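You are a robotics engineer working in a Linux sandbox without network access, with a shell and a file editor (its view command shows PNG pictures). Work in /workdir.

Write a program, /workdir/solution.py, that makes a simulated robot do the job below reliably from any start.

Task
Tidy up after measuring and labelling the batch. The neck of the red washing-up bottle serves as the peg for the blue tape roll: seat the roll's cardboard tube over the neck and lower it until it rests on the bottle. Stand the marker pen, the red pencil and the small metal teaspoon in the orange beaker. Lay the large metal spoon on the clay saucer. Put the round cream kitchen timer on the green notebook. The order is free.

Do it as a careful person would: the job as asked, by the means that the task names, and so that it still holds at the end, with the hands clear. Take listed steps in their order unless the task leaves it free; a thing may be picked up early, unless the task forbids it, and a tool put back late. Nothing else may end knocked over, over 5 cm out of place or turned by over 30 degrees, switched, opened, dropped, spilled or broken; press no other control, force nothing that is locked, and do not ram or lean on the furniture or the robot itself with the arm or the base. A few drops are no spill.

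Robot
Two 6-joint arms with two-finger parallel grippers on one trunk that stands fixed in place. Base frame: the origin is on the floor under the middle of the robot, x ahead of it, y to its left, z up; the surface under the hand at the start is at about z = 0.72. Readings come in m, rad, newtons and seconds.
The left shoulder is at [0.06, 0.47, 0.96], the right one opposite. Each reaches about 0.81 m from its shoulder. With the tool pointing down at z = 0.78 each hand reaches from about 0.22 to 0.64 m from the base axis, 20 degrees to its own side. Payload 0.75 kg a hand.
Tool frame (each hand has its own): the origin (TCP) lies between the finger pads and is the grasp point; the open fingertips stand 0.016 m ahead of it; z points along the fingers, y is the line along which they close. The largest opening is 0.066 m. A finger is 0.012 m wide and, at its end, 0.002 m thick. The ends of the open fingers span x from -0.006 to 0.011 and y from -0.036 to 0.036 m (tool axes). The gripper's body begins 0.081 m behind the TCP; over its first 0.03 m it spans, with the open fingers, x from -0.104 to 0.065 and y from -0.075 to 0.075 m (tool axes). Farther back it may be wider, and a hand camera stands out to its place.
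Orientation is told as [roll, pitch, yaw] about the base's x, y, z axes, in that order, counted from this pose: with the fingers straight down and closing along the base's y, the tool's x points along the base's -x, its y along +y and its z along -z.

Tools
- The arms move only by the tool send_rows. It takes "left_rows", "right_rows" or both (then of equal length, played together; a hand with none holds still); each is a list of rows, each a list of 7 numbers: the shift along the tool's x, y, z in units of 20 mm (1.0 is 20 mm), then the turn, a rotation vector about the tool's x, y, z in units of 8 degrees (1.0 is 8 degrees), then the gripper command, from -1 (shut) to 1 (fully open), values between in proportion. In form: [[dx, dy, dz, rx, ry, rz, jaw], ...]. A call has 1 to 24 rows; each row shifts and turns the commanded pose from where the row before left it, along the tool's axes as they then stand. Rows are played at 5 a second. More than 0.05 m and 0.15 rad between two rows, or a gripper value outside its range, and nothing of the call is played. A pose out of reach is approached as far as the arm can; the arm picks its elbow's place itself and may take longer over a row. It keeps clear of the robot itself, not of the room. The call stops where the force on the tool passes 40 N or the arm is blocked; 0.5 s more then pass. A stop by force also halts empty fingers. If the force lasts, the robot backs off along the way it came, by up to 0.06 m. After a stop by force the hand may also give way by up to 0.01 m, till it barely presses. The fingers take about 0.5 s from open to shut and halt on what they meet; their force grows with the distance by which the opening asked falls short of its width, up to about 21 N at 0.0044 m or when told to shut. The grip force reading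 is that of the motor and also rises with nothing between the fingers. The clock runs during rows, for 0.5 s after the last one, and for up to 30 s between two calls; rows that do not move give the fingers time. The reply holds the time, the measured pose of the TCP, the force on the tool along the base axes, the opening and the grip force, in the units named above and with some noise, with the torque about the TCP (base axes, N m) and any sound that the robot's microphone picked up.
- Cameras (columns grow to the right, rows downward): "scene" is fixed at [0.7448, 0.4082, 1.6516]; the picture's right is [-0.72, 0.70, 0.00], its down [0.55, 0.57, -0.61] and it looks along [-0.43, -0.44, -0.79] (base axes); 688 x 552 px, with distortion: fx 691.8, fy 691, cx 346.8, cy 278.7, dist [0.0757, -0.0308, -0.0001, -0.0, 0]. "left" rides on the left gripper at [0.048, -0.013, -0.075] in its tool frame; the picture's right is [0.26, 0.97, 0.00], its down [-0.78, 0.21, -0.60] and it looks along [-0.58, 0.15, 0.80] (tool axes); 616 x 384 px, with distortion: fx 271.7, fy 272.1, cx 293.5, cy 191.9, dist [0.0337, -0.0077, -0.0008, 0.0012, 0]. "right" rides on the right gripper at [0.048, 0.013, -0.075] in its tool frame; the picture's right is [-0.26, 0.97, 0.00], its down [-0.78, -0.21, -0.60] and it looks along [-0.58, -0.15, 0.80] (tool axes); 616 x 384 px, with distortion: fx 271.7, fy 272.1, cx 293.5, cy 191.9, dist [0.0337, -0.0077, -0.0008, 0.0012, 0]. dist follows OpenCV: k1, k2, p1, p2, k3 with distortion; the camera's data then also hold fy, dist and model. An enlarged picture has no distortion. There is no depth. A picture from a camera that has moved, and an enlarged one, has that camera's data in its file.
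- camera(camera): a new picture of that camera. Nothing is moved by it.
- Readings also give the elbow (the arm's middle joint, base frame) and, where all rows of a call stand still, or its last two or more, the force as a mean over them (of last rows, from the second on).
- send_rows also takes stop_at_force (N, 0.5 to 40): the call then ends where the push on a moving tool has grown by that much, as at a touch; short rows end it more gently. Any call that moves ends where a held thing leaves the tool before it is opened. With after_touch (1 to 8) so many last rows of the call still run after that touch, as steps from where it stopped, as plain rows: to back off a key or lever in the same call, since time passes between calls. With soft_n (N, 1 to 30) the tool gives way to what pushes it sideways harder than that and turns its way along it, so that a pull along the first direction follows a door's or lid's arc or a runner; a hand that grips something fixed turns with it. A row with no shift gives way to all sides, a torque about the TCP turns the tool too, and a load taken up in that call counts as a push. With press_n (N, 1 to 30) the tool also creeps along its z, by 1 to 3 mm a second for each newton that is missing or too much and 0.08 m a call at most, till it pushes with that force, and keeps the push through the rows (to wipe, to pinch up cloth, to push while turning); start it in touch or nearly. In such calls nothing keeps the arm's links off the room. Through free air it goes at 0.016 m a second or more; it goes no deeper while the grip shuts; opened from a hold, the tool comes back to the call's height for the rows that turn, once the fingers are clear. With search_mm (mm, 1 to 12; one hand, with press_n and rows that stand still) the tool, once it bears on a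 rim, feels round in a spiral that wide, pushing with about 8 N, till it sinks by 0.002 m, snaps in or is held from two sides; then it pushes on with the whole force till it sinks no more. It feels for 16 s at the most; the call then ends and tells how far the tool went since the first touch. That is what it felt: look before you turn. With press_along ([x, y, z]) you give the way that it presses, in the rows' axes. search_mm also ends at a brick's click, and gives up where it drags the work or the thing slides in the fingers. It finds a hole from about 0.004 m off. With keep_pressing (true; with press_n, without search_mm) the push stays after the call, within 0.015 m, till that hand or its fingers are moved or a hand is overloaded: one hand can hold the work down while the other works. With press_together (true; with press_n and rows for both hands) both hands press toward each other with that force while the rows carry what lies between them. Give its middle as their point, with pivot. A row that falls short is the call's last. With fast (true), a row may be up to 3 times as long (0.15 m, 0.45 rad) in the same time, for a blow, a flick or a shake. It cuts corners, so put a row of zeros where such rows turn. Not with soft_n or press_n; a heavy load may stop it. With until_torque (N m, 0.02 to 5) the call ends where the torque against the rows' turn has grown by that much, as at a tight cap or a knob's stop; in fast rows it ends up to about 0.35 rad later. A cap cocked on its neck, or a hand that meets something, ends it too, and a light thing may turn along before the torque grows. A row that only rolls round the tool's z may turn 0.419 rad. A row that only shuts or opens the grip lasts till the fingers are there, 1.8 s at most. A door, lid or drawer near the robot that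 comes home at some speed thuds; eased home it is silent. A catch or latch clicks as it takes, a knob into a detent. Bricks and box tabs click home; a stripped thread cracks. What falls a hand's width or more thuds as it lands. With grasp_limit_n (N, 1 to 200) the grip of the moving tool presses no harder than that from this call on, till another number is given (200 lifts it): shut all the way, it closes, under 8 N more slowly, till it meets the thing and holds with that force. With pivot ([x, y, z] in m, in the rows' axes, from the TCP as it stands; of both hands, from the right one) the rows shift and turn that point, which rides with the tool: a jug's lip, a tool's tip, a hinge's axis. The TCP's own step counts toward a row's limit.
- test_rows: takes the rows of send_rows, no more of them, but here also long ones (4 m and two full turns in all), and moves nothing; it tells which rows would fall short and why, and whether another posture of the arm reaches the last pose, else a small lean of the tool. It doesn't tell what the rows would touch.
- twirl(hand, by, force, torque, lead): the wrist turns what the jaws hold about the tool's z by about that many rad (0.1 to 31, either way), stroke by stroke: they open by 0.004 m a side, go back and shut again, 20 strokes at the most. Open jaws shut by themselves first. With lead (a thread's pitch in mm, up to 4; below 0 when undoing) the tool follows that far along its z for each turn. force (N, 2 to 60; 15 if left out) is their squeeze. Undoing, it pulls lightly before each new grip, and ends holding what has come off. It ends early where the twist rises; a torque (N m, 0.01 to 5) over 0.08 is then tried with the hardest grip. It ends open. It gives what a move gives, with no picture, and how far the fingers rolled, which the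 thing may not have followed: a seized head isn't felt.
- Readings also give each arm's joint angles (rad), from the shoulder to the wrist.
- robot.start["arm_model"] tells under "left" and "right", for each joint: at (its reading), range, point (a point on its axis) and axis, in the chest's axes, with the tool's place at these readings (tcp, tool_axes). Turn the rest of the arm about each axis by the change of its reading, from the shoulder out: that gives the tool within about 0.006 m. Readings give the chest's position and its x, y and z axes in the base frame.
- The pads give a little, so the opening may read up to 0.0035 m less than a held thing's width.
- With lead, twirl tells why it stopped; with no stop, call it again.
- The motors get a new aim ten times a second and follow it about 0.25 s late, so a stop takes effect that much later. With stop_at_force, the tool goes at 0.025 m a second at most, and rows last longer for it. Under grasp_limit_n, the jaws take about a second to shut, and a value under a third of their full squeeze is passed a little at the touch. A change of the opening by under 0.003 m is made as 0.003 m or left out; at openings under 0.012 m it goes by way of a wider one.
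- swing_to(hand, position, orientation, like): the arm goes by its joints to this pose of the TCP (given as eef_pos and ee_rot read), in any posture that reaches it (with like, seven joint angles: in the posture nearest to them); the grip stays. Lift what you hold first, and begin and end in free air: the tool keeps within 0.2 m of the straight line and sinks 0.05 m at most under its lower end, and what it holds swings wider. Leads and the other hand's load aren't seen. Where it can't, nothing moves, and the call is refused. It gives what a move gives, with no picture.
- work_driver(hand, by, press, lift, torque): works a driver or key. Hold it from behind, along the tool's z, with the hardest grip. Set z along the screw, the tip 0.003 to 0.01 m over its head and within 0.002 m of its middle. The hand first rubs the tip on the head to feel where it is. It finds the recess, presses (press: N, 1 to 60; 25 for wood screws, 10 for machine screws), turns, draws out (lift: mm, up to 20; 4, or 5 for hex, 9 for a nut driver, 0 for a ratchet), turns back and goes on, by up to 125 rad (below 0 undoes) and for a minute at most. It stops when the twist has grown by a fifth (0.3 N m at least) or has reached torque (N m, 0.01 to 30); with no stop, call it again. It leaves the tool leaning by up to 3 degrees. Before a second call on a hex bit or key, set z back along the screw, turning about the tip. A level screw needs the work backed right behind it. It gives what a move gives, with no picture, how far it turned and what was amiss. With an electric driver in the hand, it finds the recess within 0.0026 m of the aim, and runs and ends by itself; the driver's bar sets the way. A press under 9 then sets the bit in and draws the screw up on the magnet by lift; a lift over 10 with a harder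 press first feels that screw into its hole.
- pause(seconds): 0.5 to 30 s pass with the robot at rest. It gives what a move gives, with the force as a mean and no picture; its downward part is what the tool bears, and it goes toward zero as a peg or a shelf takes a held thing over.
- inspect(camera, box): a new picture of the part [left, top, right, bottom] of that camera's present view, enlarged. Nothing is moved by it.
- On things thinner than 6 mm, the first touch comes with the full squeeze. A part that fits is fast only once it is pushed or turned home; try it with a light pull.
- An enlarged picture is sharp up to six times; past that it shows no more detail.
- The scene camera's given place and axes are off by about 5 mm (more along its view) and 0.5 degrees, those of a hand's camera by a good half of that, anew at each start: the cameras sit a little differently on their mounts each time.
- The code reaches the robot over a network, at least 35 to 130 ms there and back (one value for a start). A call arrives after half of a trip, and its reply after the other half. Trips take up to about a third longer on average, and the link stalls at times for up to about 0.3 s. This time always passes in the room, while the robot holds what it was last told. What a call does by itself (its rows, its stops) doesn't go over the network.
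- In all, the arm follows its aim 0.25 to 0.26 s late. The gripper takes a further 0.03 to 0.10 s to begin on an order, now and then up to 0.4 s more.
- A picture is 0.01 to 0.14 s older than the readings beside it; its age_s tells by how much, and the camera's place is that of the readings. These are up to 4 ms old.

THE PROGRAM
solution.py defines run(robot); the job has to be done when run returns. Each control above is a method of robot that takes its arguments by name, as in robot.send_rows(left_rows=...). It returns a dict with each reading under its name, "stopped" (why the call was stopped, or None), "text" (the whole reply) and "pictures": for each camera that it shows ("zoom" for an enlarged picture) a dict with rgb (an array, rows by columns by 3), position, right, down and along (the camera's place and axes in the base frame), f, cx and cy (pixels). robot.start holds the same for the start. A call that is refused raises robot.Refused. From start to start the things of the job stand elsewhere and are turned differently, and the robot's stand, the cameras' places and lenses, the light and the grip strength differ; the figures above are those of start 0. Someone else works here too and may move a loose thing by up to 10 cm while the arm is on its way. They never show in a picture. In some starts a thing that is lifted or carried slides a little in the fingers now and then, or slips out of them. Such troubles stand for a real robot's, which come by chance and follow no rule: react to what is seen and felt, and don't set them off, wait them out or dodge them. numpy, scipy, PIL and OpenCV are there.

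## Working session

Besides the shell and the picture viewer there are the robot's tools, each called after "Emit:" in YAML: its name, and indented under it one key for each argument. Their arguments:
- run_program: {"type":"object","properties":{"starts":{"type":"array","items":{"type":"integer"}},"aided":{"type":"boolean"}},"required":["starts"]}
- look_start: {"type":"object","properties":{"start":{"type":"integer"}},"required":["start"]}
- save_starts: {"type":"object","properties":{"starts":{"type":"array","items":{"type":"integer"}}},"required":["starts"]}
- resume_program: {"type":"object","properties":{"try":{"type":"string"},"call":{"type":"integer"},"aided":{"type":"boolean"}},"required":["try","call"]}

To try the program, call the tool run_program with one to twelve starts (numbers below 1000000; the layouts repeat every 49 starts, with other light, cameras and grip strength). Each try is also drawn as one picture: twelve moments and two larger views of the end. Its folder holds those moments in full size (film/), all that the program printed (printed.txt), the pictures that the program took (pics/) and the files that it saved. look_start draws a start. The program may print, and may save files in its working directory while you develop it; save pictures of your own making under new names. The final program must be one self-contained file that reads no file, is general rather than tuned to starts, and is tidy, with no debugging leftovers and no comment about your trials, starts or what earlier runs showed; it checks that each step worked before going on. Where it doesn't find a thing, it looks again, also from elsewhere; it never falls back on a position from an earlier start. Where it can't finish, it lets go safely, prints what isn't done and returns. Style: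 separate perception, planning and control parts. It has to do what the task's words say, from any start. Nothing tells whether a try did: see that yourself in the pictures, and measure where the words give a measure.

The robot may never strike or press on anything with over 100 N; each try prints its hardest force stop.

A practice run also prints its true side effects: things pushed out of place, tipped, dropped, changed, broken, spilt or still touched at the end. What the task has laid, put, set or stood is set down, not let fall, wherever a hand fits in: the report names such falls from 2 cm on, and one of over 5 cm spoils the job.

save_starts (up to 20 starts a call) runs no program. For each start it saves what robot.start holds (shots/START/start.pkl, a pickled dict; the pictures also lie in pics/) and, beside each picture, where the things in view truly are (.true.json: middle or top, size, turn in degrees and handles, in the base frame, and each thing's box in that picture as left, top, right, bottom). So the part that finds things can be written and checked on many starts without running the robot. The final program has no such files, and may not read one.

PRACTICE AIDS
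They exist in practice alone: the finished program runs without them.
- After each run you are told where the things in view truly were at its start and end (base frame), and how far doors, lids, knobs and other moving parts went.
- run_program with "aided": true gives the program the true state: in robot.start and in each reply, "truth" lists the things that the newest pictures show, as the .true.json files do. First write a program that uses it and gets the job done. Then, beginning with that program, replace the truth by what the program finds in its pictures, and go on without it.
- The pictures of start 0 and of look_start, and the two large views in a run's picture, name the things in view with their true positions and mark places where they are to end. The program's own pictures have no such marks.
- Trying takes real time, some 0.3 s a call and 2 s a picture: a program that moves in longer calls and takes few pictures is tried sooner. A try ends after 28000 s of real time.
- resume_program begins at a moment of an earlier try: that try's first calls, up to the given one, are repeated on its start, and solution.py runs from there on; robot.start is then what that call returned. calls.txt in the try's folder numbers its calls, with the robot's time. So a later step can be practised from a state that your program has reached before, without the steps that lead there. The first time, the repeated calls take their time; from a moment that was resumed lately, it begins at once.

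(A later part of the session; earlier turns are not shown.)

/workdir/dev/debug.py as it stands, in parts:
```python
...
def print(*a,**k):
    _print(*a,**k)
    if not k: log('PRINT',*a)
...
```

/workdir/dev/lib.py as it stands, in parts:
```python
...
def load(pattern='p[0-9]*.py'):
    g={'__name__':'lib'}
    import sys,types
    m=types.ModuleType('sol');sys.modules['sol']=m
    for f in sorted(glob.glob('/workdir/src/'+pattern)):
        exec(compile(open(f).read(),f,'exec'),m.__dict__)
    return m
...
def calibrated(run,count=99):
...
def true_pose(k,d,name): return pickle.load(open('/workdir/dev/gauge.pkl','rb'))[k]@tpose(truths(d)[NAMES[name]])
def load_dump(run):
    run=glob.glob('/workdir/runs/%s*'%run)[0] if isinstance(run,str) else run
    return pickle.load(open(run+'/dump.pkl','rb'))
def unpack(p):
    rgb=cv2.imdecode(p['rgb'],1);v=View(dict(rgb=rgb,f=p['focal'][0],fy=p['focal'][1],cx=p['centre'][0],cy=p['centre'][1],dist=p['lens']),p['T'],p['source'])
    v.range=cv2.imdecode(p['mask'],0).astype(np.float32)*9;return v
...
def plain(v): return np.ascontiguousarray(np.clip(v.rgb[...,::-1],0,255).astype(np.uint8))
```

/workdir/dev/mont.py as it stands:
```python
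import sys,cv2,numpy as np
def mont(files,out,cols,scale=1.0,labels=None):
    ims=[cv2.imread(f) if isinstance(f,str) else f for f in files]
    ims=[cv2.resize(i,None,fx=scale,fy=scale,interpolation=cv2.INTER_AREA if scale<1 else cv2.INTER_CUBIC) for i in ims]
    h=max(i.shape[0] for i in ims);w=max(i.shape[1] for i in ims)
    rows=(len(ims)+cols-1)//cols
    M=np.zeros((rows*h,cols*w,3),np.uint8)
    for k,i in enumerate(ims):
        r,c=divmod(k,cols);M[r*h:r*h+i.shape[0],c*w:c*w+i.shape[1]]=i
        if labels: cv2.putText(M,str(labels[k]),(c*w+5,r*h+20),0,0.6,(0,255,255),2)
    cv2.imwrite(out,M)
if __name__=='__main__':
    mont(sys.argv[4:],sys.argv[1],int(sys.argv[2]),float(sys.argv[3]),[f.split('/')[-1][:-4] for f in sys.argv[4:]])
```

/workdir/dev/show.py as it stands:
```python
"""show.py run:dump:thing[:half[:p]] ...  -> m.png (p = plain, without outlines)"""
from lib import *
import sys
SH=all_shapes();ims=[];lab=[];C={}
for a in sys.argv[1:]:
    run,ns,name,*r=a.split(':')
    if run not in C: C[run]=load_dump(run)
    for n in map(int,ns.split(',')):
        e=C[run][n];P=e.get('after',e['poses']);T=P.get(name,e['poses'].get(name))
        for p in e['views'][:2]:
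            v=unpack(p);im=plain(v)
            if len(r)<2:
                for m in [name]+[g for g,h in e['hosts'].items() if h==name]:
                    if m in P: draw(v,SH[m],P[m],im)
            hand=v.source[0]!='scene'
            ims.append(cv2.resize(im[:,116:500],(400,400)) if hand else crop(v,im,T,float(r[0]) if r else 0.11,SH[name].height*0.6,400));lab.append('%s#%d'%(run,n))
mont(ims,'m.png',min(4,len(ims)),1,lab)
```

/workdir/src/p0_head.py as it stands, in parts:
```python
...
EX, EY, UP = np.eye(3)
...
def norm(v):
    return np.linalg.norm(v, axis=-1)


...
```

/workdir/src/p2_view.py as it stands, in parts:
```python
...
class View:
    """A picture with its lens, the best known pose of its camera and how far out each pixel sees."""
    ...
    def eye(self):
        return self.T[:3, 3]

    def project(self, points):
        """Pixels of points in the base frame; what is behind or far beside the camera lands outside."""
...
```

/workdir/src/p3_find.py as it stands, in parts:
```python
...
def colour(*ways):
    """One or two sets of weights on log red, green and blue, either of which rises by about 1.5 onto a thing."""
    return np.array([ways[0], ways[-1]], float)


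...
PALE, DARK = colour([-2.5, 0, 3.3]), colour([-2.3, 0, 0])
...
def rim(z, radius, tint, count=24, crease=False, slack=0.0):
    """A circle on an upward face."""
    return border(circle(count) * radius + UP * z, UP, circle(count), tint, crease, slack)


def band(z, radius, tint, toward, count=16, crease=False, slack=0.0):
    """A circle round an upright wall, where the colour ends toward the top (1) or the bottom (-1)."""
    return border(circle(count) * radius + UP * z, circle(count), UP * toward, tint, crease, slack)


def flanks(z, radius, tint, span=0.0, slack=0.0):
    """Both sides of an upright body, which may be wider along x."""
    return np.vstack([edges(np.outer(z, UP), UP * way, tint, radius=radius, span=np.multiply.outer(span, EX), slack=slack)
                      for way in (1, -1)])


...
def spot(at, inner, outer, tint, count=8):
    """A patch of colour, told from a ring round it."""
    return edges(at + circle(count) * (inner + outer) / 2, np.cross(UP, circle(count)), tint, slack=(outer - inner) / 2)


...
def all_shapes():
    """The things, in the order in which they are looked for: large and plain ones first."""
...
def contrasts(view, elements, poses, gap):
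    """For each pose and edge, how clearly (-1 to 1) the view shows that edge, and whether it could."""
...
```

```bash
cd /workdir/runs/013_start2 && grep -v "jaws\| #" log.txt | cut -c1-170 | head -90
```

```text
  14    find bottle fit 0.83 shown 0.8 at 570.7,44.0,0.0 yaw 168  
  14    find beaker fit 0.77 shown 0.7 at 497.3,-69.9,0.0 yaw 0  
  15    find timer fit 0.62 shown 0.5 at 449.3,-201.8,0.0 yaw 0  
  15    find tape fit 0.80 shown 0.6 at 352.7,120.2,0.0 yaw 0  
  16    find saucer fit 0.89 shown 0.9 at 417.1,303.8,0.0 yaw 0  
  16    find notebook fit 0.92 shown 1.1 at 281.5,-275.3,0.0 yaw 96  
  17    find marker fit 0.89 shown 0.6 at 325.2,10.3,0.0 yaw -1  
  17    find pencil fit 0.82 shown 0.7 at 312.3,-31.0,0.0 yaw -177  
  18    find spoon fit 0.87 shown 1.0 at 205.9,209.1,0.0 yaw 70  
  19    find teaspoon fit 0.80 shown 0.9 at 353.8,-98.0,0.0 yaw -153  
 135    find bottle fit 0.75 shown 4.0 at 572.6,43.1,0.0 yaw 132  
 136    find vinegar fit 0.77 shown 1.7 at 683.2,-261.8,0.0 yaw 0  
 137    find basin fit 0.81 shown 1.3 at 626.3,-533.4,0.0 yaw 0  
 138    find beaker fit 0.82 shown 4.5 at 499.5,-70.4,0.0 yaw 0  
 144    find timer fit 0.59 shown 3.0 at 452.0,-202.1,0.0 yaw 0  
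 145    find tape fit 0.79 shown 2.5 at 357.8,120.1,0.0 yaw 0  
 146    find saucer fit 0.79 shown 3.1 at 423.4,302.9,0.0 yaw 0  
 147    find notebook fit 0.90 shown 4.8 at 283.7,-273.3,0.0 yaw 96  
 148    find marker fit 0.81 shown 2.4 at 329.8,10.7,0.0 yaw -1  
 149    find pencil fit 0.75 shown 3.0 at 317.1,-29.9,0.0 yaw -178  
 150    find spoon fit 0.87 shown 2.0 at 213.0,208.8,0.0 yaw 70  
 152    find teaspoon fit 0.72 shown 3.6 at 357.4,-96.8,0.0 yaw -153  
 154 PLAN timer right 0.3 [0.3  0.63 0.48 0.95 0.25]
 175    track timer fit 0.60 shown 1.2 at 453.0,-200.9,0.0 yaw 0 moved 1.5 
 182    track timer fit 0.51 shown 1.2 at 452.0,-200.7,0.0 yaw 0 moved 1.0 
 184    close_in -0.0 call 70 tcp 453.8,-205.7,26.4 F [-13.9, -6.1, 7.2] w 66.0 miss -1.1,0.0,0.0
 189    take  call 72 tcp 453.5,-205.6,72.6 F [17.5, 5.3, -11.8] w 61.0 [0.452, -0.201, 0.783] 1
 195    in hand fit 0.46 shown 0.8 shift -0.3,1.7,7.6 swing 10.1
 195    track notebook fit 0.96 shown 1.2 at 285.3,-273.2,0.0 yaw 96 moved 1.6 
 200    in hand fit 0.41 shown 0.8 shift -0.1,0.8,0.7 swing 0.7
 201    track notebook fit 0.97 shown 1.2 at 285.0,-272.6,0.0 yaw 96 moved 0.7 
 206    track notebook fit 0.98 shown 1.3 at 285.7,-273.5,0.0 yaw 96 moved 1.4 
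 212    set_down  call 85 tcp 351.6,-286.2,79.5 F [-16.8, -4.7, 4.4] w 66.0 [0.296, -0.274, 0.75] 0
 226    track timer fit 0.50 shown 0.5 at 295.4,-273.5,13.5 yaw 58 moved 9.6 
 229 PLAN tape left 1.6 [0.53 0.06 0.4  0.89 0.86]
 238    track tape fit 0.89 shown 1.1 at 358.1,120.4,0.0 yaw 0 moved 0.4 
 243    track tape fit 0.90 shown 1.2 at 357.9,120.5,0.0 yaw 0 moved 0.2 
 245    close_in -0.0 call 105 tcp 368.4,74.8,24.4 F [-5.2, 11.7, 7.5] w 36.0 miss -0.4,-0.1,-0.6
 249    take  call 107 tcp 367.5,75.0,70.0 F [5.3, -15.3, -12.6] w 17.7 [0.356, 0.119, 0.779] 1
 257    in hand fit 0.82 shown 0.9 shift -0.1,-1.4,-0.6 swing -0.7
 257    track bottle fit 0.84 shown 0.5 at 573.0,43.5,0.0 yaw 132 moved 0.6 
 266    track bottle fit 0.53 shown 0.1 at 574.2,46.5,0.0 yaw 134 moved 0.0 
 272    set_down  call 118 tcp 539.4,-23.8,201.2 F [-15.3, 19.3, -1.2] w 23.6 [0.571, 0.043, 0.861] 3
 286    track tape fit 0.68 shown 0.7 at 572.3,44.2,132.8 yaw -40 moved 0.0 
 291 PLAN spoon none
 296 PLAN spoon none
 300 PLAN spoon none
 304 PLAN spoon none
 308 PLAN spoon none
 312 PLAN spoon none
 317 PLAN spoon none
 321 PLAN spoon none
 325 PLAN spoon none
 328 PLAN spoon none
 332 PLAN spoon none
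 332 PRINT no arm has a way to move the spoon
 356    track spoon fit 0.90 shown 1.0 at 213.0,209.2,0.0 yaw 70 moved 0.0 
 358 PLAN teaspoon right 2.5 [0.25 0.34 0.01 0.   0.89]
 369    track teaspoon fit 0.78 shown 1.1 at 357.5,-97.3,0.0 yaw -152 moved 1.3 
 376    track teaspoon fit 0.56 shown 1.2 at 340.8,-40.4,0.0 yaw -165 moved 3.0 
 379    close_in -0.003 call 147 tcp 411.7,-67.3,18.5 F [-14.7, -16.3, 12.6] w 24.7 miss 1.3,0.8,0.4
 383    take  call 149 tcp 413.7,-68.6,60.3 F [-2.2, -1.6, -9.3] w 8.3 [0.36, -0.099, 0.77] 2
 394    in hand fit 0.83 shown 1.1 shift -2.2,0.2,1.8 swing 0.0
 394    track beaker fit 0.67 shown 0.6 at 498.0,-71.6,0.0 yaw 0 moved 1.9 
 403    track beaker fit 0.66 shown 0.6 at 499.3,-72.1,0.0 yaw 0 moved 1.4 
 411    set_down  call 162 tcp 477.7,-75.1,200.7 F [11.3, 7.6, -12.6] w 20.2 [0.503, -0.061, 0.786] 63
 423    track bottle fit 0.52 shown 0.8 at 570.0,37.5,0.0 yaw 119 moved 0.0 DOUBT
 423    find bottle fit 0.50 shown 0.8 at 573.9,45.6,0.0 yaw 152 moved 0.0 DOUBT
 424    find teaspoon fit 0.80 shown 0.5 at 333.4,22.7,0.0 yaw -0 moved 200.4 
 426 PLAN marker right 2.3 [0.48 0.97 0.07 0.72 0.18]
 434    track marker fit 0.82 shown 0.6 at 330.2,12.2,0.0 yaw 1 moved 2.0 
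 441    track marker fit 0.81 shown 0.5 at 330.2,12.4,0.0 yaw 1 moved 0.1 
 443    close_in -0.0 call 184 tcp 388.0,9.0,24.5 F [-7.3, -9.0, 7.0] w 33.8 miss -0.1,1.0,0.2
 447    call 186 send_rows STOPPED stopped in row 5 (right hand): the held thing left the tool; the commanded pose is now the measured one []
 447    ! take Stopped the right arm was stopped: stopped in row 5 (right hand): the held thing left the tool; the commanded pose is now the measured one
 447 PRINT the right arm was stopped: stopped in row 5 (right hand): the held thing left the tool; the commanded pose is now the measured one
 462    track bottle fit 0.52 shown 0.8 at 570.0,37.4,0.0 yaw -176 moved 7.2 
 463    find marker fit 0.72 shown 0.3 at 333.3,39.1,0.0 yaw 5  
 466 PLAN pencil left 0.2 [0.43 0.56 0.28 0.7  0.08]
 476    track pencil fit 0.84 shown 1.6 at 317.1,-29.6,0.0 yaw -178 moved 0.3 
 477    track teaspoon fit 0.51 shown 1.0 at 270.4,40.2,0.0 yaw 2 moved 20.0 
 484    track pencil fit 0.80 shown 1.6 at 317.3,-29.3,0.0 yaw -178 moved 0.3 
 491    close_in -0.003 call 217 tcp 262.9,-34.0,17.3 F [-7.9, 21.8, 5.9] w 24.8 miss 1.0,3.1,0.7
 494    take  call 219 tcp 262.7,-33.0,63.3 F [1.4, -4.1, -7.8] w 6.1 [0.318, -0.031, 0.77] 0
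 504    in hand fit 0.83 shown 0.8 shift -0.6,-0.1,-0.0 swing 0.2
 504    track beaker fit 0.74 shown 0.8 at 499.5,-68.9,0.0 yaw 0 moved 3.2 
 515    track beaker fit 0.64 shown 0.7 at 499.7,-68.7,0.0 yaw 0 moved 0.2 
 522    set_down  call 234 tcp 476.4,-89.0,202.0 F [0.6, 0.9, -9.5] w 20.1 [0.491, -0.082, 0.799] 63
 541 PLAN spoon none
 546 PLAN spoon none
```

View /workdir/runs/013_start5/film.png

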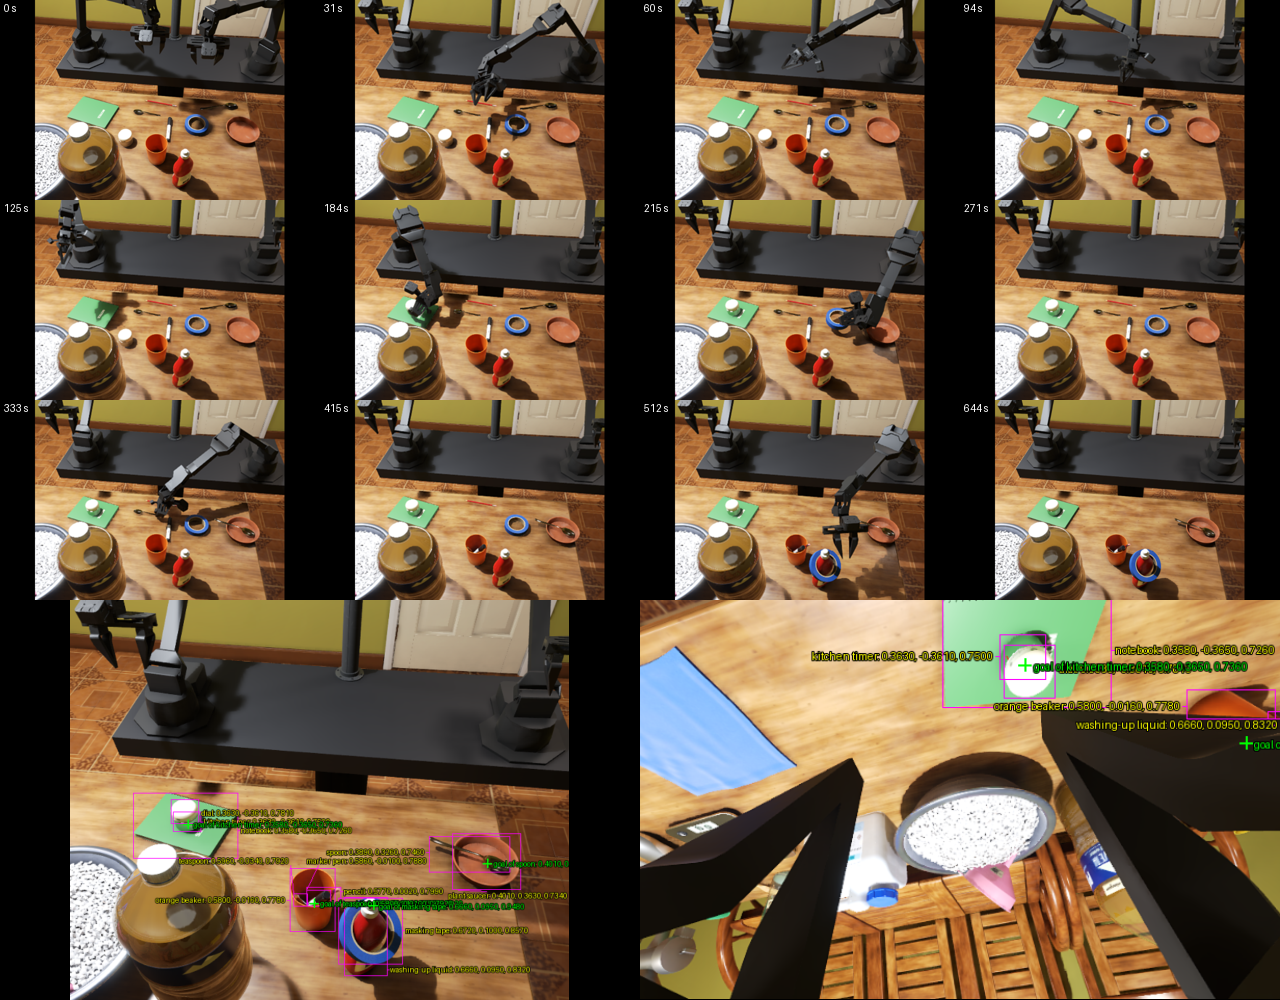

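```bash
cd /workdir/runs/013_start3 && grep -v "jaws\| #\|close_in" log.txt | sed -n '11,85p' | cut -c1-130 | grep -v "track.*moved [0-2]\.. $"; echo; cd ../013_start5;  grep -v "jaws\| #\|close_in" log.txt | sed -n '23,200p' | cut -c1-130 | grep -v "track.*moved [0-2]\.. $" | uniq -f1 | head -60
```

```text
 111    find bottle fit 0.63 shown 1.5 at 565.7,84.8,0.0 yaw 49  
 112    find vinegar fit 0.77 shown 1.0 at 733.5,-313.6,0.0 yaw 0  
 112    find basin fit 0.74 shown 1.5 at 673.1,-586.4,0.0 yaw 0  
 113    find beaker fit 0.80 shown 1.5 at 617.0,-90.5,0.0 yaw 0  
 113    find timer fit 0.68 shown 1.8 at 510.0,-242.7,0.0 yaw 0  
 114    find tape fit 0.73 shown 1.5 at 370.5,99.4,0.0 yaw 0  
 114    find saucer fit 0.81 shown 2.2 at 420.8,238.3,0.0 yaw 0  
 115    find notebook fit 0.87 shown 3.8 at 342.8,-310.8,0.0 yaw 95  
 116    find marker fit 0.78 shown 1.5 at 357.2,2.6,0.0 yaw 5  
 117    find pencil fit 0.74 shown 1.9 at 340.0,-92.0,0.0 yaw -15  
 118    find spoon fit 0.69 shown 2.9 at 249.0,58.5,0.0 yaw 87  
 123    find teaspoon fit 0.72 shown 2.9 at 379.7,-199.8,0.0 yaw -1  
 124 PLAN timer right 0.3 [0.29 0.64 0.16 0.69 0.  ]
 157    track timer fit 0.35 shown 0.5 at 431.2,-217.2,0.0 yaw 0 moved 0.0 DOUBT
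 171    take  call 67 tcp 508.5,-246.2,71.1 F [18.2, 3.4, -11.3] w 61.0 [0.509, -0.242, 0.783] 1
 179    in hand fit 0.46 shown 0.5 shift -0.1,-0.4,0.0 swing -0.2
 194    set_down  call 78 tcp 391.8,-322.7,84.7 F [-4.9, 0.0, -7.5] w 66.0 [0.345, -0.311, 0.75] 0
 210 PLAN tape left 1.6 [0.15 0.94 0.76 0.06 0.11]
 219    track spoon fit 0.70 shown 0.8 at 249.0,67.4,0.0 yaw 85 moved 9.3 
 232    take  call 101 tcp 331.0,127.3,73.7 F [8.0, -16.7, -10.2] w 16.8 [0.369, 0.102, 0.78] 0
 239    in hand fit 0.81 shown 0.5 shift 1.1,1.2,-0.8 swing 0.6
 239    track bottle fit 0.58 shown 0.6 at 562.8,87.0,0.0 yaw 100 moved 3.6 
 256    set_down  call 116 tcp 527.1,151.7,200.3 F [14.7, -19.4, -2.4] w 23.8 [0.565, 0.086, 0.86] 4
 267    track bottle fit 0.42 shown 0.8 at 563.9,85.1,0.0 yaw 50 moved 0.0 DOUBT
 267    find bottle fit 0.42 shown 0.8 at 597.7,191.1,0.0 yaw 94 moved 0.0 DOUBT
 269 PLAN spoon left 0.7 [0.52 0.69 0.03 0.86 0.54]
 283    track spoon fit 0.69 shown 1.5 at 249.2,70.6,0.0 yaw 87 moved 4.4 
 290    track spoon fit 0.63 shown 1.7 at 249.6,70.2,0.0 yaw 85 moved 3.2 
 303    take  call 151 tcp 248.5,15.9,64.4 F [-0.6, 1.1, -10.3] w 9.4 [0.252, 0.06, 0.778] 4
 311    in hand fit 0.73 shown 1.1 shift -11.5,1.1,-2.2 swing -0.8
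 311    track saucer fit 0.91 shown 1.0 at 416.6,238.1,0.0 yaw 0 moved 4.3 
 311    track teaspoon fit 0.70 shown 0.2 at 419.2,-43.7,0.0 yaw -88 moved 170.9 
 327    set_down  call 165 tcp 398.7,155.4,98.3 F [-2.2, 0.8, -8.6] w 22.3 [0.412, 0.193, 0.746] 8
 338    track bottle fit 0.42 shown 0.8 at 563.0,84.8,0.0 yaw 50 moved 0.0 DOUBT
 338    find bottle fit 0.39 shown 0.8 at 559.1,75.9,0.0 yaw 52 moved 0.0 DOUBT
 339    track teaspoon fit 0.68 shown 0.9 at 376.9,-200.1,0.0 yaw -1 moved 171.3 
 341 PLAN teaspoon right 0.2 [0.51 0.46 0.24 0.6  0.95]
 353    track bottle fit 0.63 shown 0.3 at 549.7,170.9,0.0 yaw 88 moved 88.9 
 368    take  call 190 tcp 319.3,-198.9,62.9 F [-1.3, -2.2, -9.5] w 8.3 [0.383, -0.199, 0.774] 3
 381    in hand fit 0.92 shown 0.7 shift 0.0,-0.3,-0.6 swing 0.3
 381    track bottle fit 0.39 shown 0.8 at 559.0,75.8,0.0 yaw 51 moved 0.0 DOUBT
 394    track bottle fit 0.54 shown 0.6 at 606.6,244.8,0.0 yaw 158 moved 94.8 
 404    set_down  call 207 tcp 624.9,-86.9,196.7 F [-3.0, -0.4, -8.5] w 20.2 [0.631, -0.082, 0.788] 67
 415    track bottle fit 0.43 shown 0.8 at 600.7,186.8,0.0 yaw 73 moved 0.0 DOUBT
 415    find bottle fit 0.42 shown 0.8 at 597.6,191.0,0.0 yaw 90 moved 0.0 DOUBT
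 416    track tape fit 0.08 shown 0.7 at 598.0,225.5,132.5 yaw -0 moved 0.0 DOUBT
 416    find tape fit 0.31 shown 0.0 at 296.7,-311.9,0.0 yaw 0 moved 0.0 DOUBT
 417    find teaspoon fit 0.62 shown 0.9 at 543.5,-57.1,0.0 yaw 74 moved 0.0 
 420 PLAN marker right 1.8 [0.67 0.44 0.1  0.29 0.22]
 430    track beaker fit 0.41 shown 0.4 at 543.4,-80.2,0.0 yaw 0 moved 0.0 DOUBT
 430    track marker fit 0.73 shown 1.2 at 353.4,2.0,0.0 yaw 5 moved 3.8 
 448    take  call 239 tcp 292.1,-2.6,67.0 F [6.5, 17.2, -9.7] w 15.6 [0.355, 0.002, 0.775] 0
 464    in hand fit 0.51 shown 0.7 shift 1.4,0.8,-1.3 swing 2.0
 464    track bottle fit 0.44 shown 0.6 at 606.3,246.1,0.0 yaw 163 moved 3.5 
 483    set_down  call 254 tcp 614.2,-65.7,198.3 F [1.2, -1.0, -8.0] w 29.6 [0.631, -0.065, 0.791] 77

 160 PLAN timer right 0.3 [0.93 0.63 0.13 0.   0.37]
 195    take  call 78 tcp 504.0,-163.5,70.4 F [10.2, 10.6, -11.5] w 60.8 [0.51, -0.167, 0.78] 1
 203    in hand fit 0.51 shown 0.6 shift 0.7,-0.5,-0.0 swing 1.5
 216    set_down  call 88 tcp 371.7,-309.6,87.1 F [-1.8, -3.1, -7.6] w 65.9 [0.363, -0.361, 0.75] 0
 227 PLAN tape left 2.0 [0.07 0.05 0.46 0.03 0.93]
 242    track teaspoon fit 0.68 shown 0.4 at 341.7,-147.8,0.0 yaw 78 moved 142.4 
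 247    take  call 109 tcp 363.3,195.6,71.9 F [13.9, -7.3, -11.1] w 18.0 [0.387, 0.155, 0.779] 0
 267    in hand fit 0.79 shown 0.9 shift -0.5,-3.2,-1.0 swing -1.2
 267    track bottle fit 0.74 shown 0.5 at 665.5,96.1,0.0 yaw 141 moved 4.6 
 268 PLAN tape left 1.9 [0.38 0.53 0.96 0.95 0.07]
 273    in hand fit 0.80 shown 0.9 shift -0.3,0.5,-0.0 swing -0.1
 273    track bottle fit 0.67 shown 0.5 at 666.4,95.8,0.0 yaw 39 moved 60.5 
 275 PLAN tape none
 275    ! set_down Trouble the left arm has no way to move the tape
 275 PRINT the left arm has no way to move the tape
 282 PLAN tape none
 293 PLAN tape left 0.0 [0.9  1.   0.67 0.03 0.05]
 305    in hand fit 0.68 shown 0.9 shift -0.6,0.3,0.1 swing -0.4
 305    track teaspoon fit 0.72 shown 0.5 at 331.4,-142.6,0.0 yaw 97 moved 24.1 
 313    track notebook fit 0.52 shown 0.3 at 304.1,-335.2,0.0 yaw -178 moved 0.0 DOUBT
 322    set_down  call 133 tcp 326.4,108.1,66.2 F [3.9, -4.7, -10.9] w 24.1 [0.391, 0.152, 0.732] 0
 333    track teaspoon fit 0.82 shown 0.9 at 335.0,-96.0,0.0 yaw -93 moved 141.8 
 334 PLAN spoon left 0.3 [0.62 0.52 0.08 0.86 0.62]
 357    take  call 161 tcp 263.0,207.1,63.4 F [1.3, 0.4, -8.7] w 10.1 [0.256, 0.262, 0.776] 1
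 362    in hand fit 0.85 shown 1.4 shift -2.6,-0.6,0.9 swing -0.3
 373    set_down  call 171 tcp 367.9,275.0,106.5 F [0.6, -0.9, -9.4] w 22.0 [0.389, 0.326, 0.746] 8
 385 PLAN teaspoon left 0.2 [0.61 0.5  0.44 0.72 0.92]
 403    take  call 193 tcp 341.6,-36.4,60.2 F [-1.0, 1.3, -8.1] w 7.9 [0.341, -0.095, 0.771] 1
 414    in hand fit 0.74 shown 0.8 shift 0.9,0.2,1.5 swing -1.7
 427    set_down  call 205 tcp 583.6,-22.3,197.0 F [-1.6, 1.0, -8.9] w 20.2 [0.59, -0.031, 0.79] 72
 438    find teaspoon fit 0.84 shown 0.6 at 428.5,32.4,0.0 yaw -3 moved 192.4 
 440 PLAN marker right 2.5 [0.63 0.   0.39 0.7  0.32]
 450    track bottle fit 0.76 shown 0.8 at 660.9,96.0,0.0 yaw 55 moved 11.5 
 462    take  call 229 tcp 367.8,17.0,70.9 F [8.0, 14.9, -7.8] w 19.1 [0.426, 0.024, 0.776] 0
 473    in hand fit 0.65 shown 1.0 shift 0.7,1.2,-0.1 swing 1.5
 473    track bottle fit 0.68 shown 1.3 at 661.1,96.4,0.0 yaw 31 moved 16.5 
 474    track teaspoon fit 0.62 shown 0.4 at 640.9,126.3,0.0 yaw 146 moved 253.2 
 485    track teaspoon fit 0.54 shown 0.7 at 646.7,77.0,0.0 yaw 86 moved 86.1 
 494    set_down  call 239 tcp 577.3,-12.5,192.0 F [-1.3, -1.2, -8.5] w 30.2 [0.585, -0.007, 0.789] 66
 511 PLAN pencil right 0.3 [0.35 0.4  0.37 0.31 0.6 ]
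 530    take  call 262 tcp 266.1,19.3,61.8 F [-1.2, -1.9, -8.7] w 5.8 [0.262, -0.035, 0.77] 3
 539    in hand fit 0.83 shown 0.8 shift -1.1,-0.1,0.4 swing -0.2
 539    track beaker fit 0.63 shown 0.7 at 576.4,-15.1,0.0 yaw 0 moved 3.1 
 558    set_down  call 272 tcp 554.8,10.9,209.9 F [13.9, 12.6, -9.7] w 20.5 [0.577, 0.002, 0.799] 67
 576 PLAN tape left 1.9 [0.89 0.96 0.61 0.06 0.13]
 597    take  call 295 tcp 346.0,176.4,71.4 F [6.3, -12.6, -10.6] w 18.7 [0.391, 0.156, 0.777] 4
 606    in hand fit 0.87 shown 0.7 shift -0.3,1.2,2.5 swing -2.2
 606    track bottle fit 0.71 shown 0.3 at 666.3,94.5,0.0 yaw 34 moved 5.6 
 611    in hand fit 0.89 shown 0.7 shift 0.2,-0.7,-0.3 swing -0.3
 629    set_down  call 311 tcp 650.1,168.0,197.9 F [22.5, -19.1, -2.4] w 23.8 [0.672, 0.1, 0.857] 28
 640    track bottle fit 0.35 shown 0.8 at 648.7,11.0,0.0 yaw 144 moved 0.0 DOUBT
 640    find bottle fit 0.36 shown 0.8 at 653.0,107.1,0.0 yaw 77 moved 0.0 DOUBT
 655 PLAN teaspoon none
 729 PRINT no arm has a way to move the teaspoon
 750    track bottle fit 0.35 shown 0.8 at 650.8,11.1,0.0 yaw 140 moved 0.0 DOUBT
 751    find bottle fit 0.36 shown 0.8 at 653.1,107.2,0.0 yaw 77 moved 0.0 DOUBT
 765 PLAN teaspoon none
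 834 PRINT no arm has a way to move the teaspoon
 858    track bottle fit 0.35 shown 0.8 at 657.5,106.6,0.0 yaw 86 moved 0.0 DOUBT
 859    find bottle fit 0.36 shown 0.8 at 653.2,107.2,0.0 yaw 77 moved 0.0 DOUBT
```

```bash
cd /workdir/dev && grep -n " #\|PLAN" ../runs/013_start3/log.txt | cut -c1-50 | tr '\n' ';' | sed 's/  */ /g; s/[0-9]*: *[0-9]* //g' | cut -c1-900; echo; grep " #\|PLAN" ../runs/013_start5/log.txt | cut -c6-30 | tr '\n' ';' | sed 's/  */ /g' | cut -c1-500; python show.py 013_start3:13,14:spoon:0.13 013_start3:2:timer:0.06  013_start5:10:bottle:0.13
```

```text
#0 survey call 10;#1 survey call 48;PLAN timer right 0.3 [0.29 0.64 0.16 0.69 ;#2 glance call 51;#3 glance call 60;#4 glance call 62;#5 glance call 70;#6 glance call 75;#7 survey call 88;PLAN tape left 1.6 [0.15 0.94 0.76 0.06 0.;#8 glance call 92;#9 glance call 97;#10 glance call 104;#11 glance call 111;#12 survey call 127;PLAN spoon left 0.7 [0.52 0.69 0.03 0.86 0;#13 glance call 131;#14 glance call 135;#15 glance call 140;#16 glance call 145;#17 glance call 154;#18 glance call 160;#19 survey call 175;PLAN teaspoon right 0.2 [0.51 0.46 0.24 0.;#20 glance call 179;#21 glance call 185;#22 glance call 194;#23 glance call 202;#24 survey call 218;PLAN marker right 1.8 [0.67 0.44 0.1 0.2;#25 glance call 222;#26 glance call 231;#27 glance call 243;#28 glance call 251;#29 survey call 265;PLAN pencil right 0.1 [0.41 0.5 0.44 0.7;#30 glance call 269;#31 glance call 276;#32 glance call 289;#33 gl

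 #0 survey call 10; #1 survey call 59;PLAN timer right 0.3 [0.9; #2 glance call 63; #3 glance call 73; #4 glance call 81; #5 glance call 85; #6 survey call 97;PLAN tape left 2.0 [0.07 ; #7 glance call 101; #8 glance call 105; #9 glance call 113;PLAN tape left 1.9 [0.38 ; #10 glance call 116;PLAN tape none;PLAN tape none;PLAN tape none;PLAN tape left 0.0 [0.9 ; #11 glance call 123; #12 glance call 128; #13 survey call 143;PLAN spoon left 0.3 [0.62; #14 glance call 146; #15 glance call 153; #16 gl
```

View /workdir/dev/m.png

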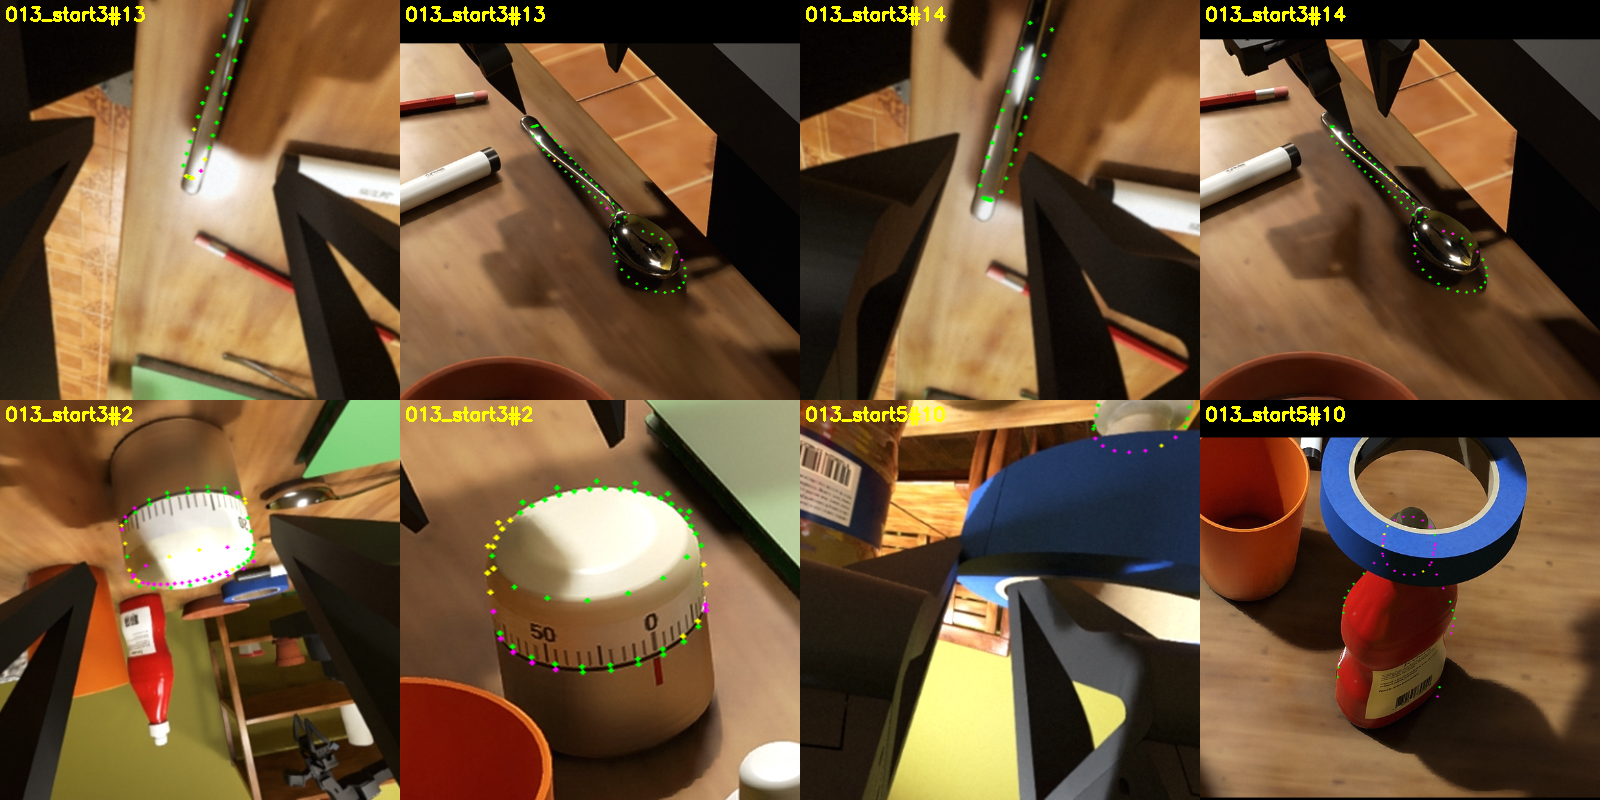

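```bash
cd /workdir/dev && cat > t30.py <<'EOF'
from lib import *
import sys
def changes(view,ref):
    scale=view.focal[0]/ref.focal[0]
    M=np.c_[np.eye(2)*scale,view.centre-ref.centre*scale]
    old=cv2.warpAffine(ref.tones,M,tuple(view.size));seen=(cv2.warpAffine(ref.range,M,tuple(view.size))>8)&(view.range>0)
    mm=view.focal[0]/1000
    a,b=(cv2.GaussianBlur(t,(0,0),1.0*mm)-cv2.GaussianBlur(t,(0,0),3*mm) for t in (old,view.tones))
    d,e=(cv2.GaussianBlur(x.sum(2),(0,0),2*mm) for x in ((a-b)**2,a*a+b*b))
    return d/(e+0.004),seen
ims=[];lab=[]
for run,i,j in [('013_start3',12,19),('013_start3',12,13),('013_start2',13,19),('013_start5',6,9)]:
    D=load_dump(run)
    if run=='013_start2': ks=[k for k,e in enumerate(D) if e['kind']=='survey'];i,j=ks[4],ks[5]
    g=lambda e:unpack([p for p in e['views'] if p['source'][0]=='scene'][0])
    r,v=g(D[i]),g(D[j]);c,s=changes(v,r);print(v.size,v.focal)
    im=plain(v);im2=np.dstack([np.uint8(np.clip(c,0,1)*255)]*3);im2[~s]=(90,0,0)
    ims+=[cv2.resize(x,(700,480),interpolation=cv2.INTER_AREA) for x in (im,im2)];lab+=[run,'']
mont(ims,'m.png',2,1,lab)
EOF
python t30.py
```

```text
[1721 1303] [2187.5 2187.5]
[688 548] [3041.4 3041.4]
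[1623 1295] [2188.5 2188.5]
[688 548] [1987.5 1987.5]
```

View /workdir/dev/m.png

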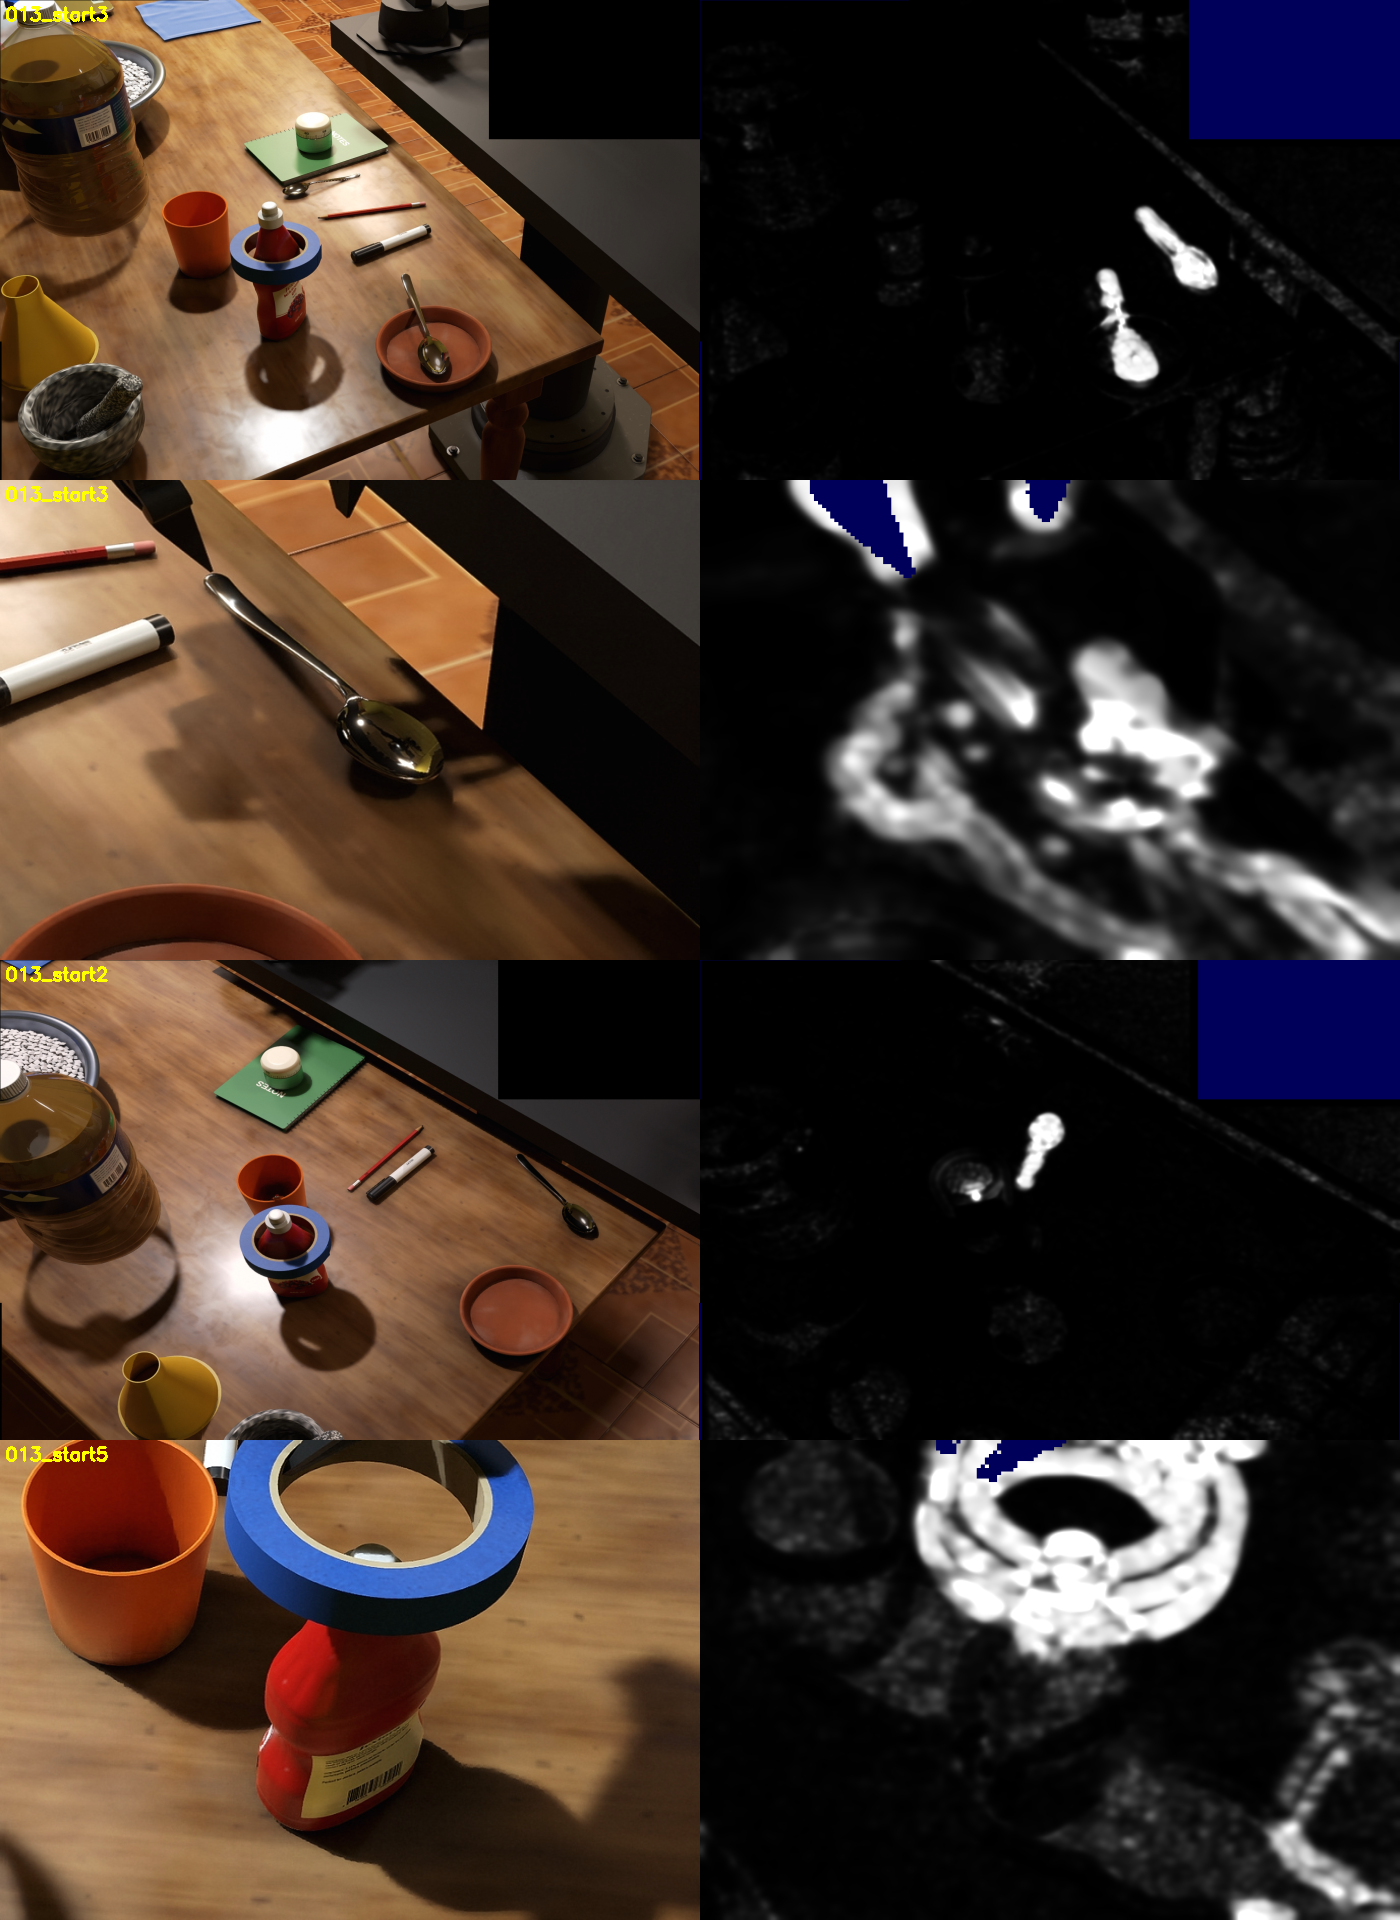

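```bash
cd /workdir/dev && grep -h -A3 "close_in.*call 184" ../runs/013_start2/log.txt | cut -c1-150; grep -h "PLAN marker\|take .*" ../runs/013_start2/log.txt | tail -3 | cut -c1-150; cat > t31.py <<'EOF'
from lib import *
import sys
V=[]
for k in (0,1,2,3,5,7,9,11,13,16,18):
    d,rig,views=calibrated(k);T=true_pose(k,d,'timer')
    vs=[views[0]]+[v for v in views if v.cam=='left'][:8]+[v for v in views if v.cam=='right'][:8]
    for v in vs:
        p=v.project(T[None,:3,3]+UP*0.03)[0];r=norm(T[:3,3]-v.eye)
        if (p>30).all() and (p<v.size-30).all() and (v.cam=='scene' or r<0.33):
            if v.cam=='scene':
                a=np.maximum(p.astype(int)-150,0);v.tones=v.tones[a[1]:a[1]+300,a[0]:a[0]+300].copy();v.range=v.range[a[1]:a[1]+300,a[0]:a[0]+300].copy();v.rgb=v.rgb[a[1]:a[1]+300,a[0]:a[0]+300].copy();v.centre=v.centre-a;v.size=np.array([300,300])
            v.reply=None;V.append((k,v.__dict__,T))
pickle.dump(V,open('timer.pkl','wb'));print(len(V))
EOF
python t31.py; cat > t32.py <<'EOF'
from lib import *
V=[]
for k,d,T in pickle.load(open('timer.pkl','rb')):
    v=View.__new__(View);v.__dict__=d;V.append((v,T))
def sc(E):
    o=[]
    for sel in (True,False):
        t=n=0
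        for v,T in V:
            if (v.cam=='scene')==sel:
                c,s=contrasts(v,E,T[None],0.0012);t+=(c*s).sum();n+=s.sum()
        o.append(t/max(n,1))
    return np.array(o)
def shoulder(z,r,rod,tint):
    E=rim(z,r,tint,40,crease=True);E[:,7,0]=rod;return E
R=sorted([(sc(shoulder(z,r-rod,rod,PALE)).sum(),z,r,rod) for rod in (0,0.003,0.006,0.009) for z in np.arange(0.048,0.064,0.001) for r in (0.028,0.029,0.03,0.031,0.032)])[::-1]
for r in R[:6]: print(np.round(r,4))
_,z,r,rod=R[0]
for nm,t in dict(PALE=PALE,a=colour([0,0,2.5]),b=colour([-1.5,0,3.5]),c=colour([-1,0,3.5],[3,0,0]),d=colour([-2.5,0,3.3],[2.5,0,0]),e=colour([0,0,3.5])).items(): print(nm,sc(shoulder(z,r-rod,rod,t)),sc(spot(UP*0.06,0.015,0.042,t,16)),sc(flanks([0.04,0.045,0.05],0.031,t)))
for z in np.arange(0.030,0.038,0.001): print('%.3f'%z,sc(band(z,0.031,DARK,1,24)),sc(band(z,0.031,DARK,-1,24)))
for r in (0.029,0.03,0.031,0.032): print(r,sc(flanks([0.04,0.045,0.05],r,colour(PALE[0],DARK[0]))),sc(flanks([0.01,0.02,0.028],r,colour(PALE[0],DARK[0]))),sc(band(0.001,r-0.002,DARK,-1,24)),sc(band(0.001,r-0.002,-DARK,-1,24)))
print(sc(all_shapes()['timer'].outline))
EOF
python t32.py
```

```text
 443    close_in -0.0 call 184 tcp 388.0,9.0,24.5 F [-7.3, -9.0, 7.0] w 33.8 miss -0.1,1.0,0.2
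 444    jaws 0.0 -> 17.7 F [-8.1, -10.3, 6.6] z 24.2
 447    call 186 send_rows STOPPED stopped in row 5 (right hand): the held thing left the tool; the commanded pose is now the measured one []
 447    ! take Stopped the right arm was stopped: stopped in row 5 (right hand): the held thing left the tool; the commanded pose is now the measured 
 728    take  call 275 tcp 270.6,40.3,70.7 F [4.0, -8.7, -9.3] w 15.8 [0.331, 0.04, 0.773] 146
 817    ! take Trouble the pencil is not where it was
1257    ! take Trouble the pencil is not where it was
22
[1.797 0.053 0.03  0.006]
[1.797 0.052 0.03  0.009]
[1.779 0.051 0.031 0.009]
[1.771 0.054 0.03  0.003]
[1.77  0.054 0.03  0.006]
[1.77  0.057 0.029 0.   ]
PALE [0.912 0.886] [0.975 0.826] [0.483 0.62 ]
a [0.925 0.88 ] [0.99 0.85] [0.471 0.6  ]
b [0.949 0.909] [0.993 0.852] [0.507 0.641]
c [0.956 0.913] [0.997 0.873] [0.553 0.668]
d [0.913 0.886] [0.984 0.846] [0.521 0.639]
e [0.966 0.919] [0.998 0.874] [0.51  0.649]
0.030 [ 0.064 -0.023] [-0.064  0.023]
0.031 [ 0.05  -0.049] [-0.05   0.049]
0.032 [-0.015 -0.051] [0.015 0.051]
0.033 [-0.039  0.099] [ 0.039 -0.099]
0.034 [0.112 0.376] [-0.112 -0.376]
0.035 [0.322 0.539] [-0.322 -0.539]
0.036 [0.444 0.539] [-0.444 -0.539]
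0.037 [0.46  0.385] [-0.46  -0.385]
0.029 [0.613 0.55 ] [0.438 0.416] [-0.357 -0.246] [0.357 0.246]
0.03 [0.632 0.66 ] [0.476 0.479] [-0.482 -0.288] [0.482 0.288]
0.031 [0.611 0.686] [0.487 0.461] [-0.496 -0.293] [0.496 0.293]
0.032 [0.388 0.61 ] [0.34  0.413] [-0.378 -0.185] [0.378 0.185]
[0.627 0.638]
```

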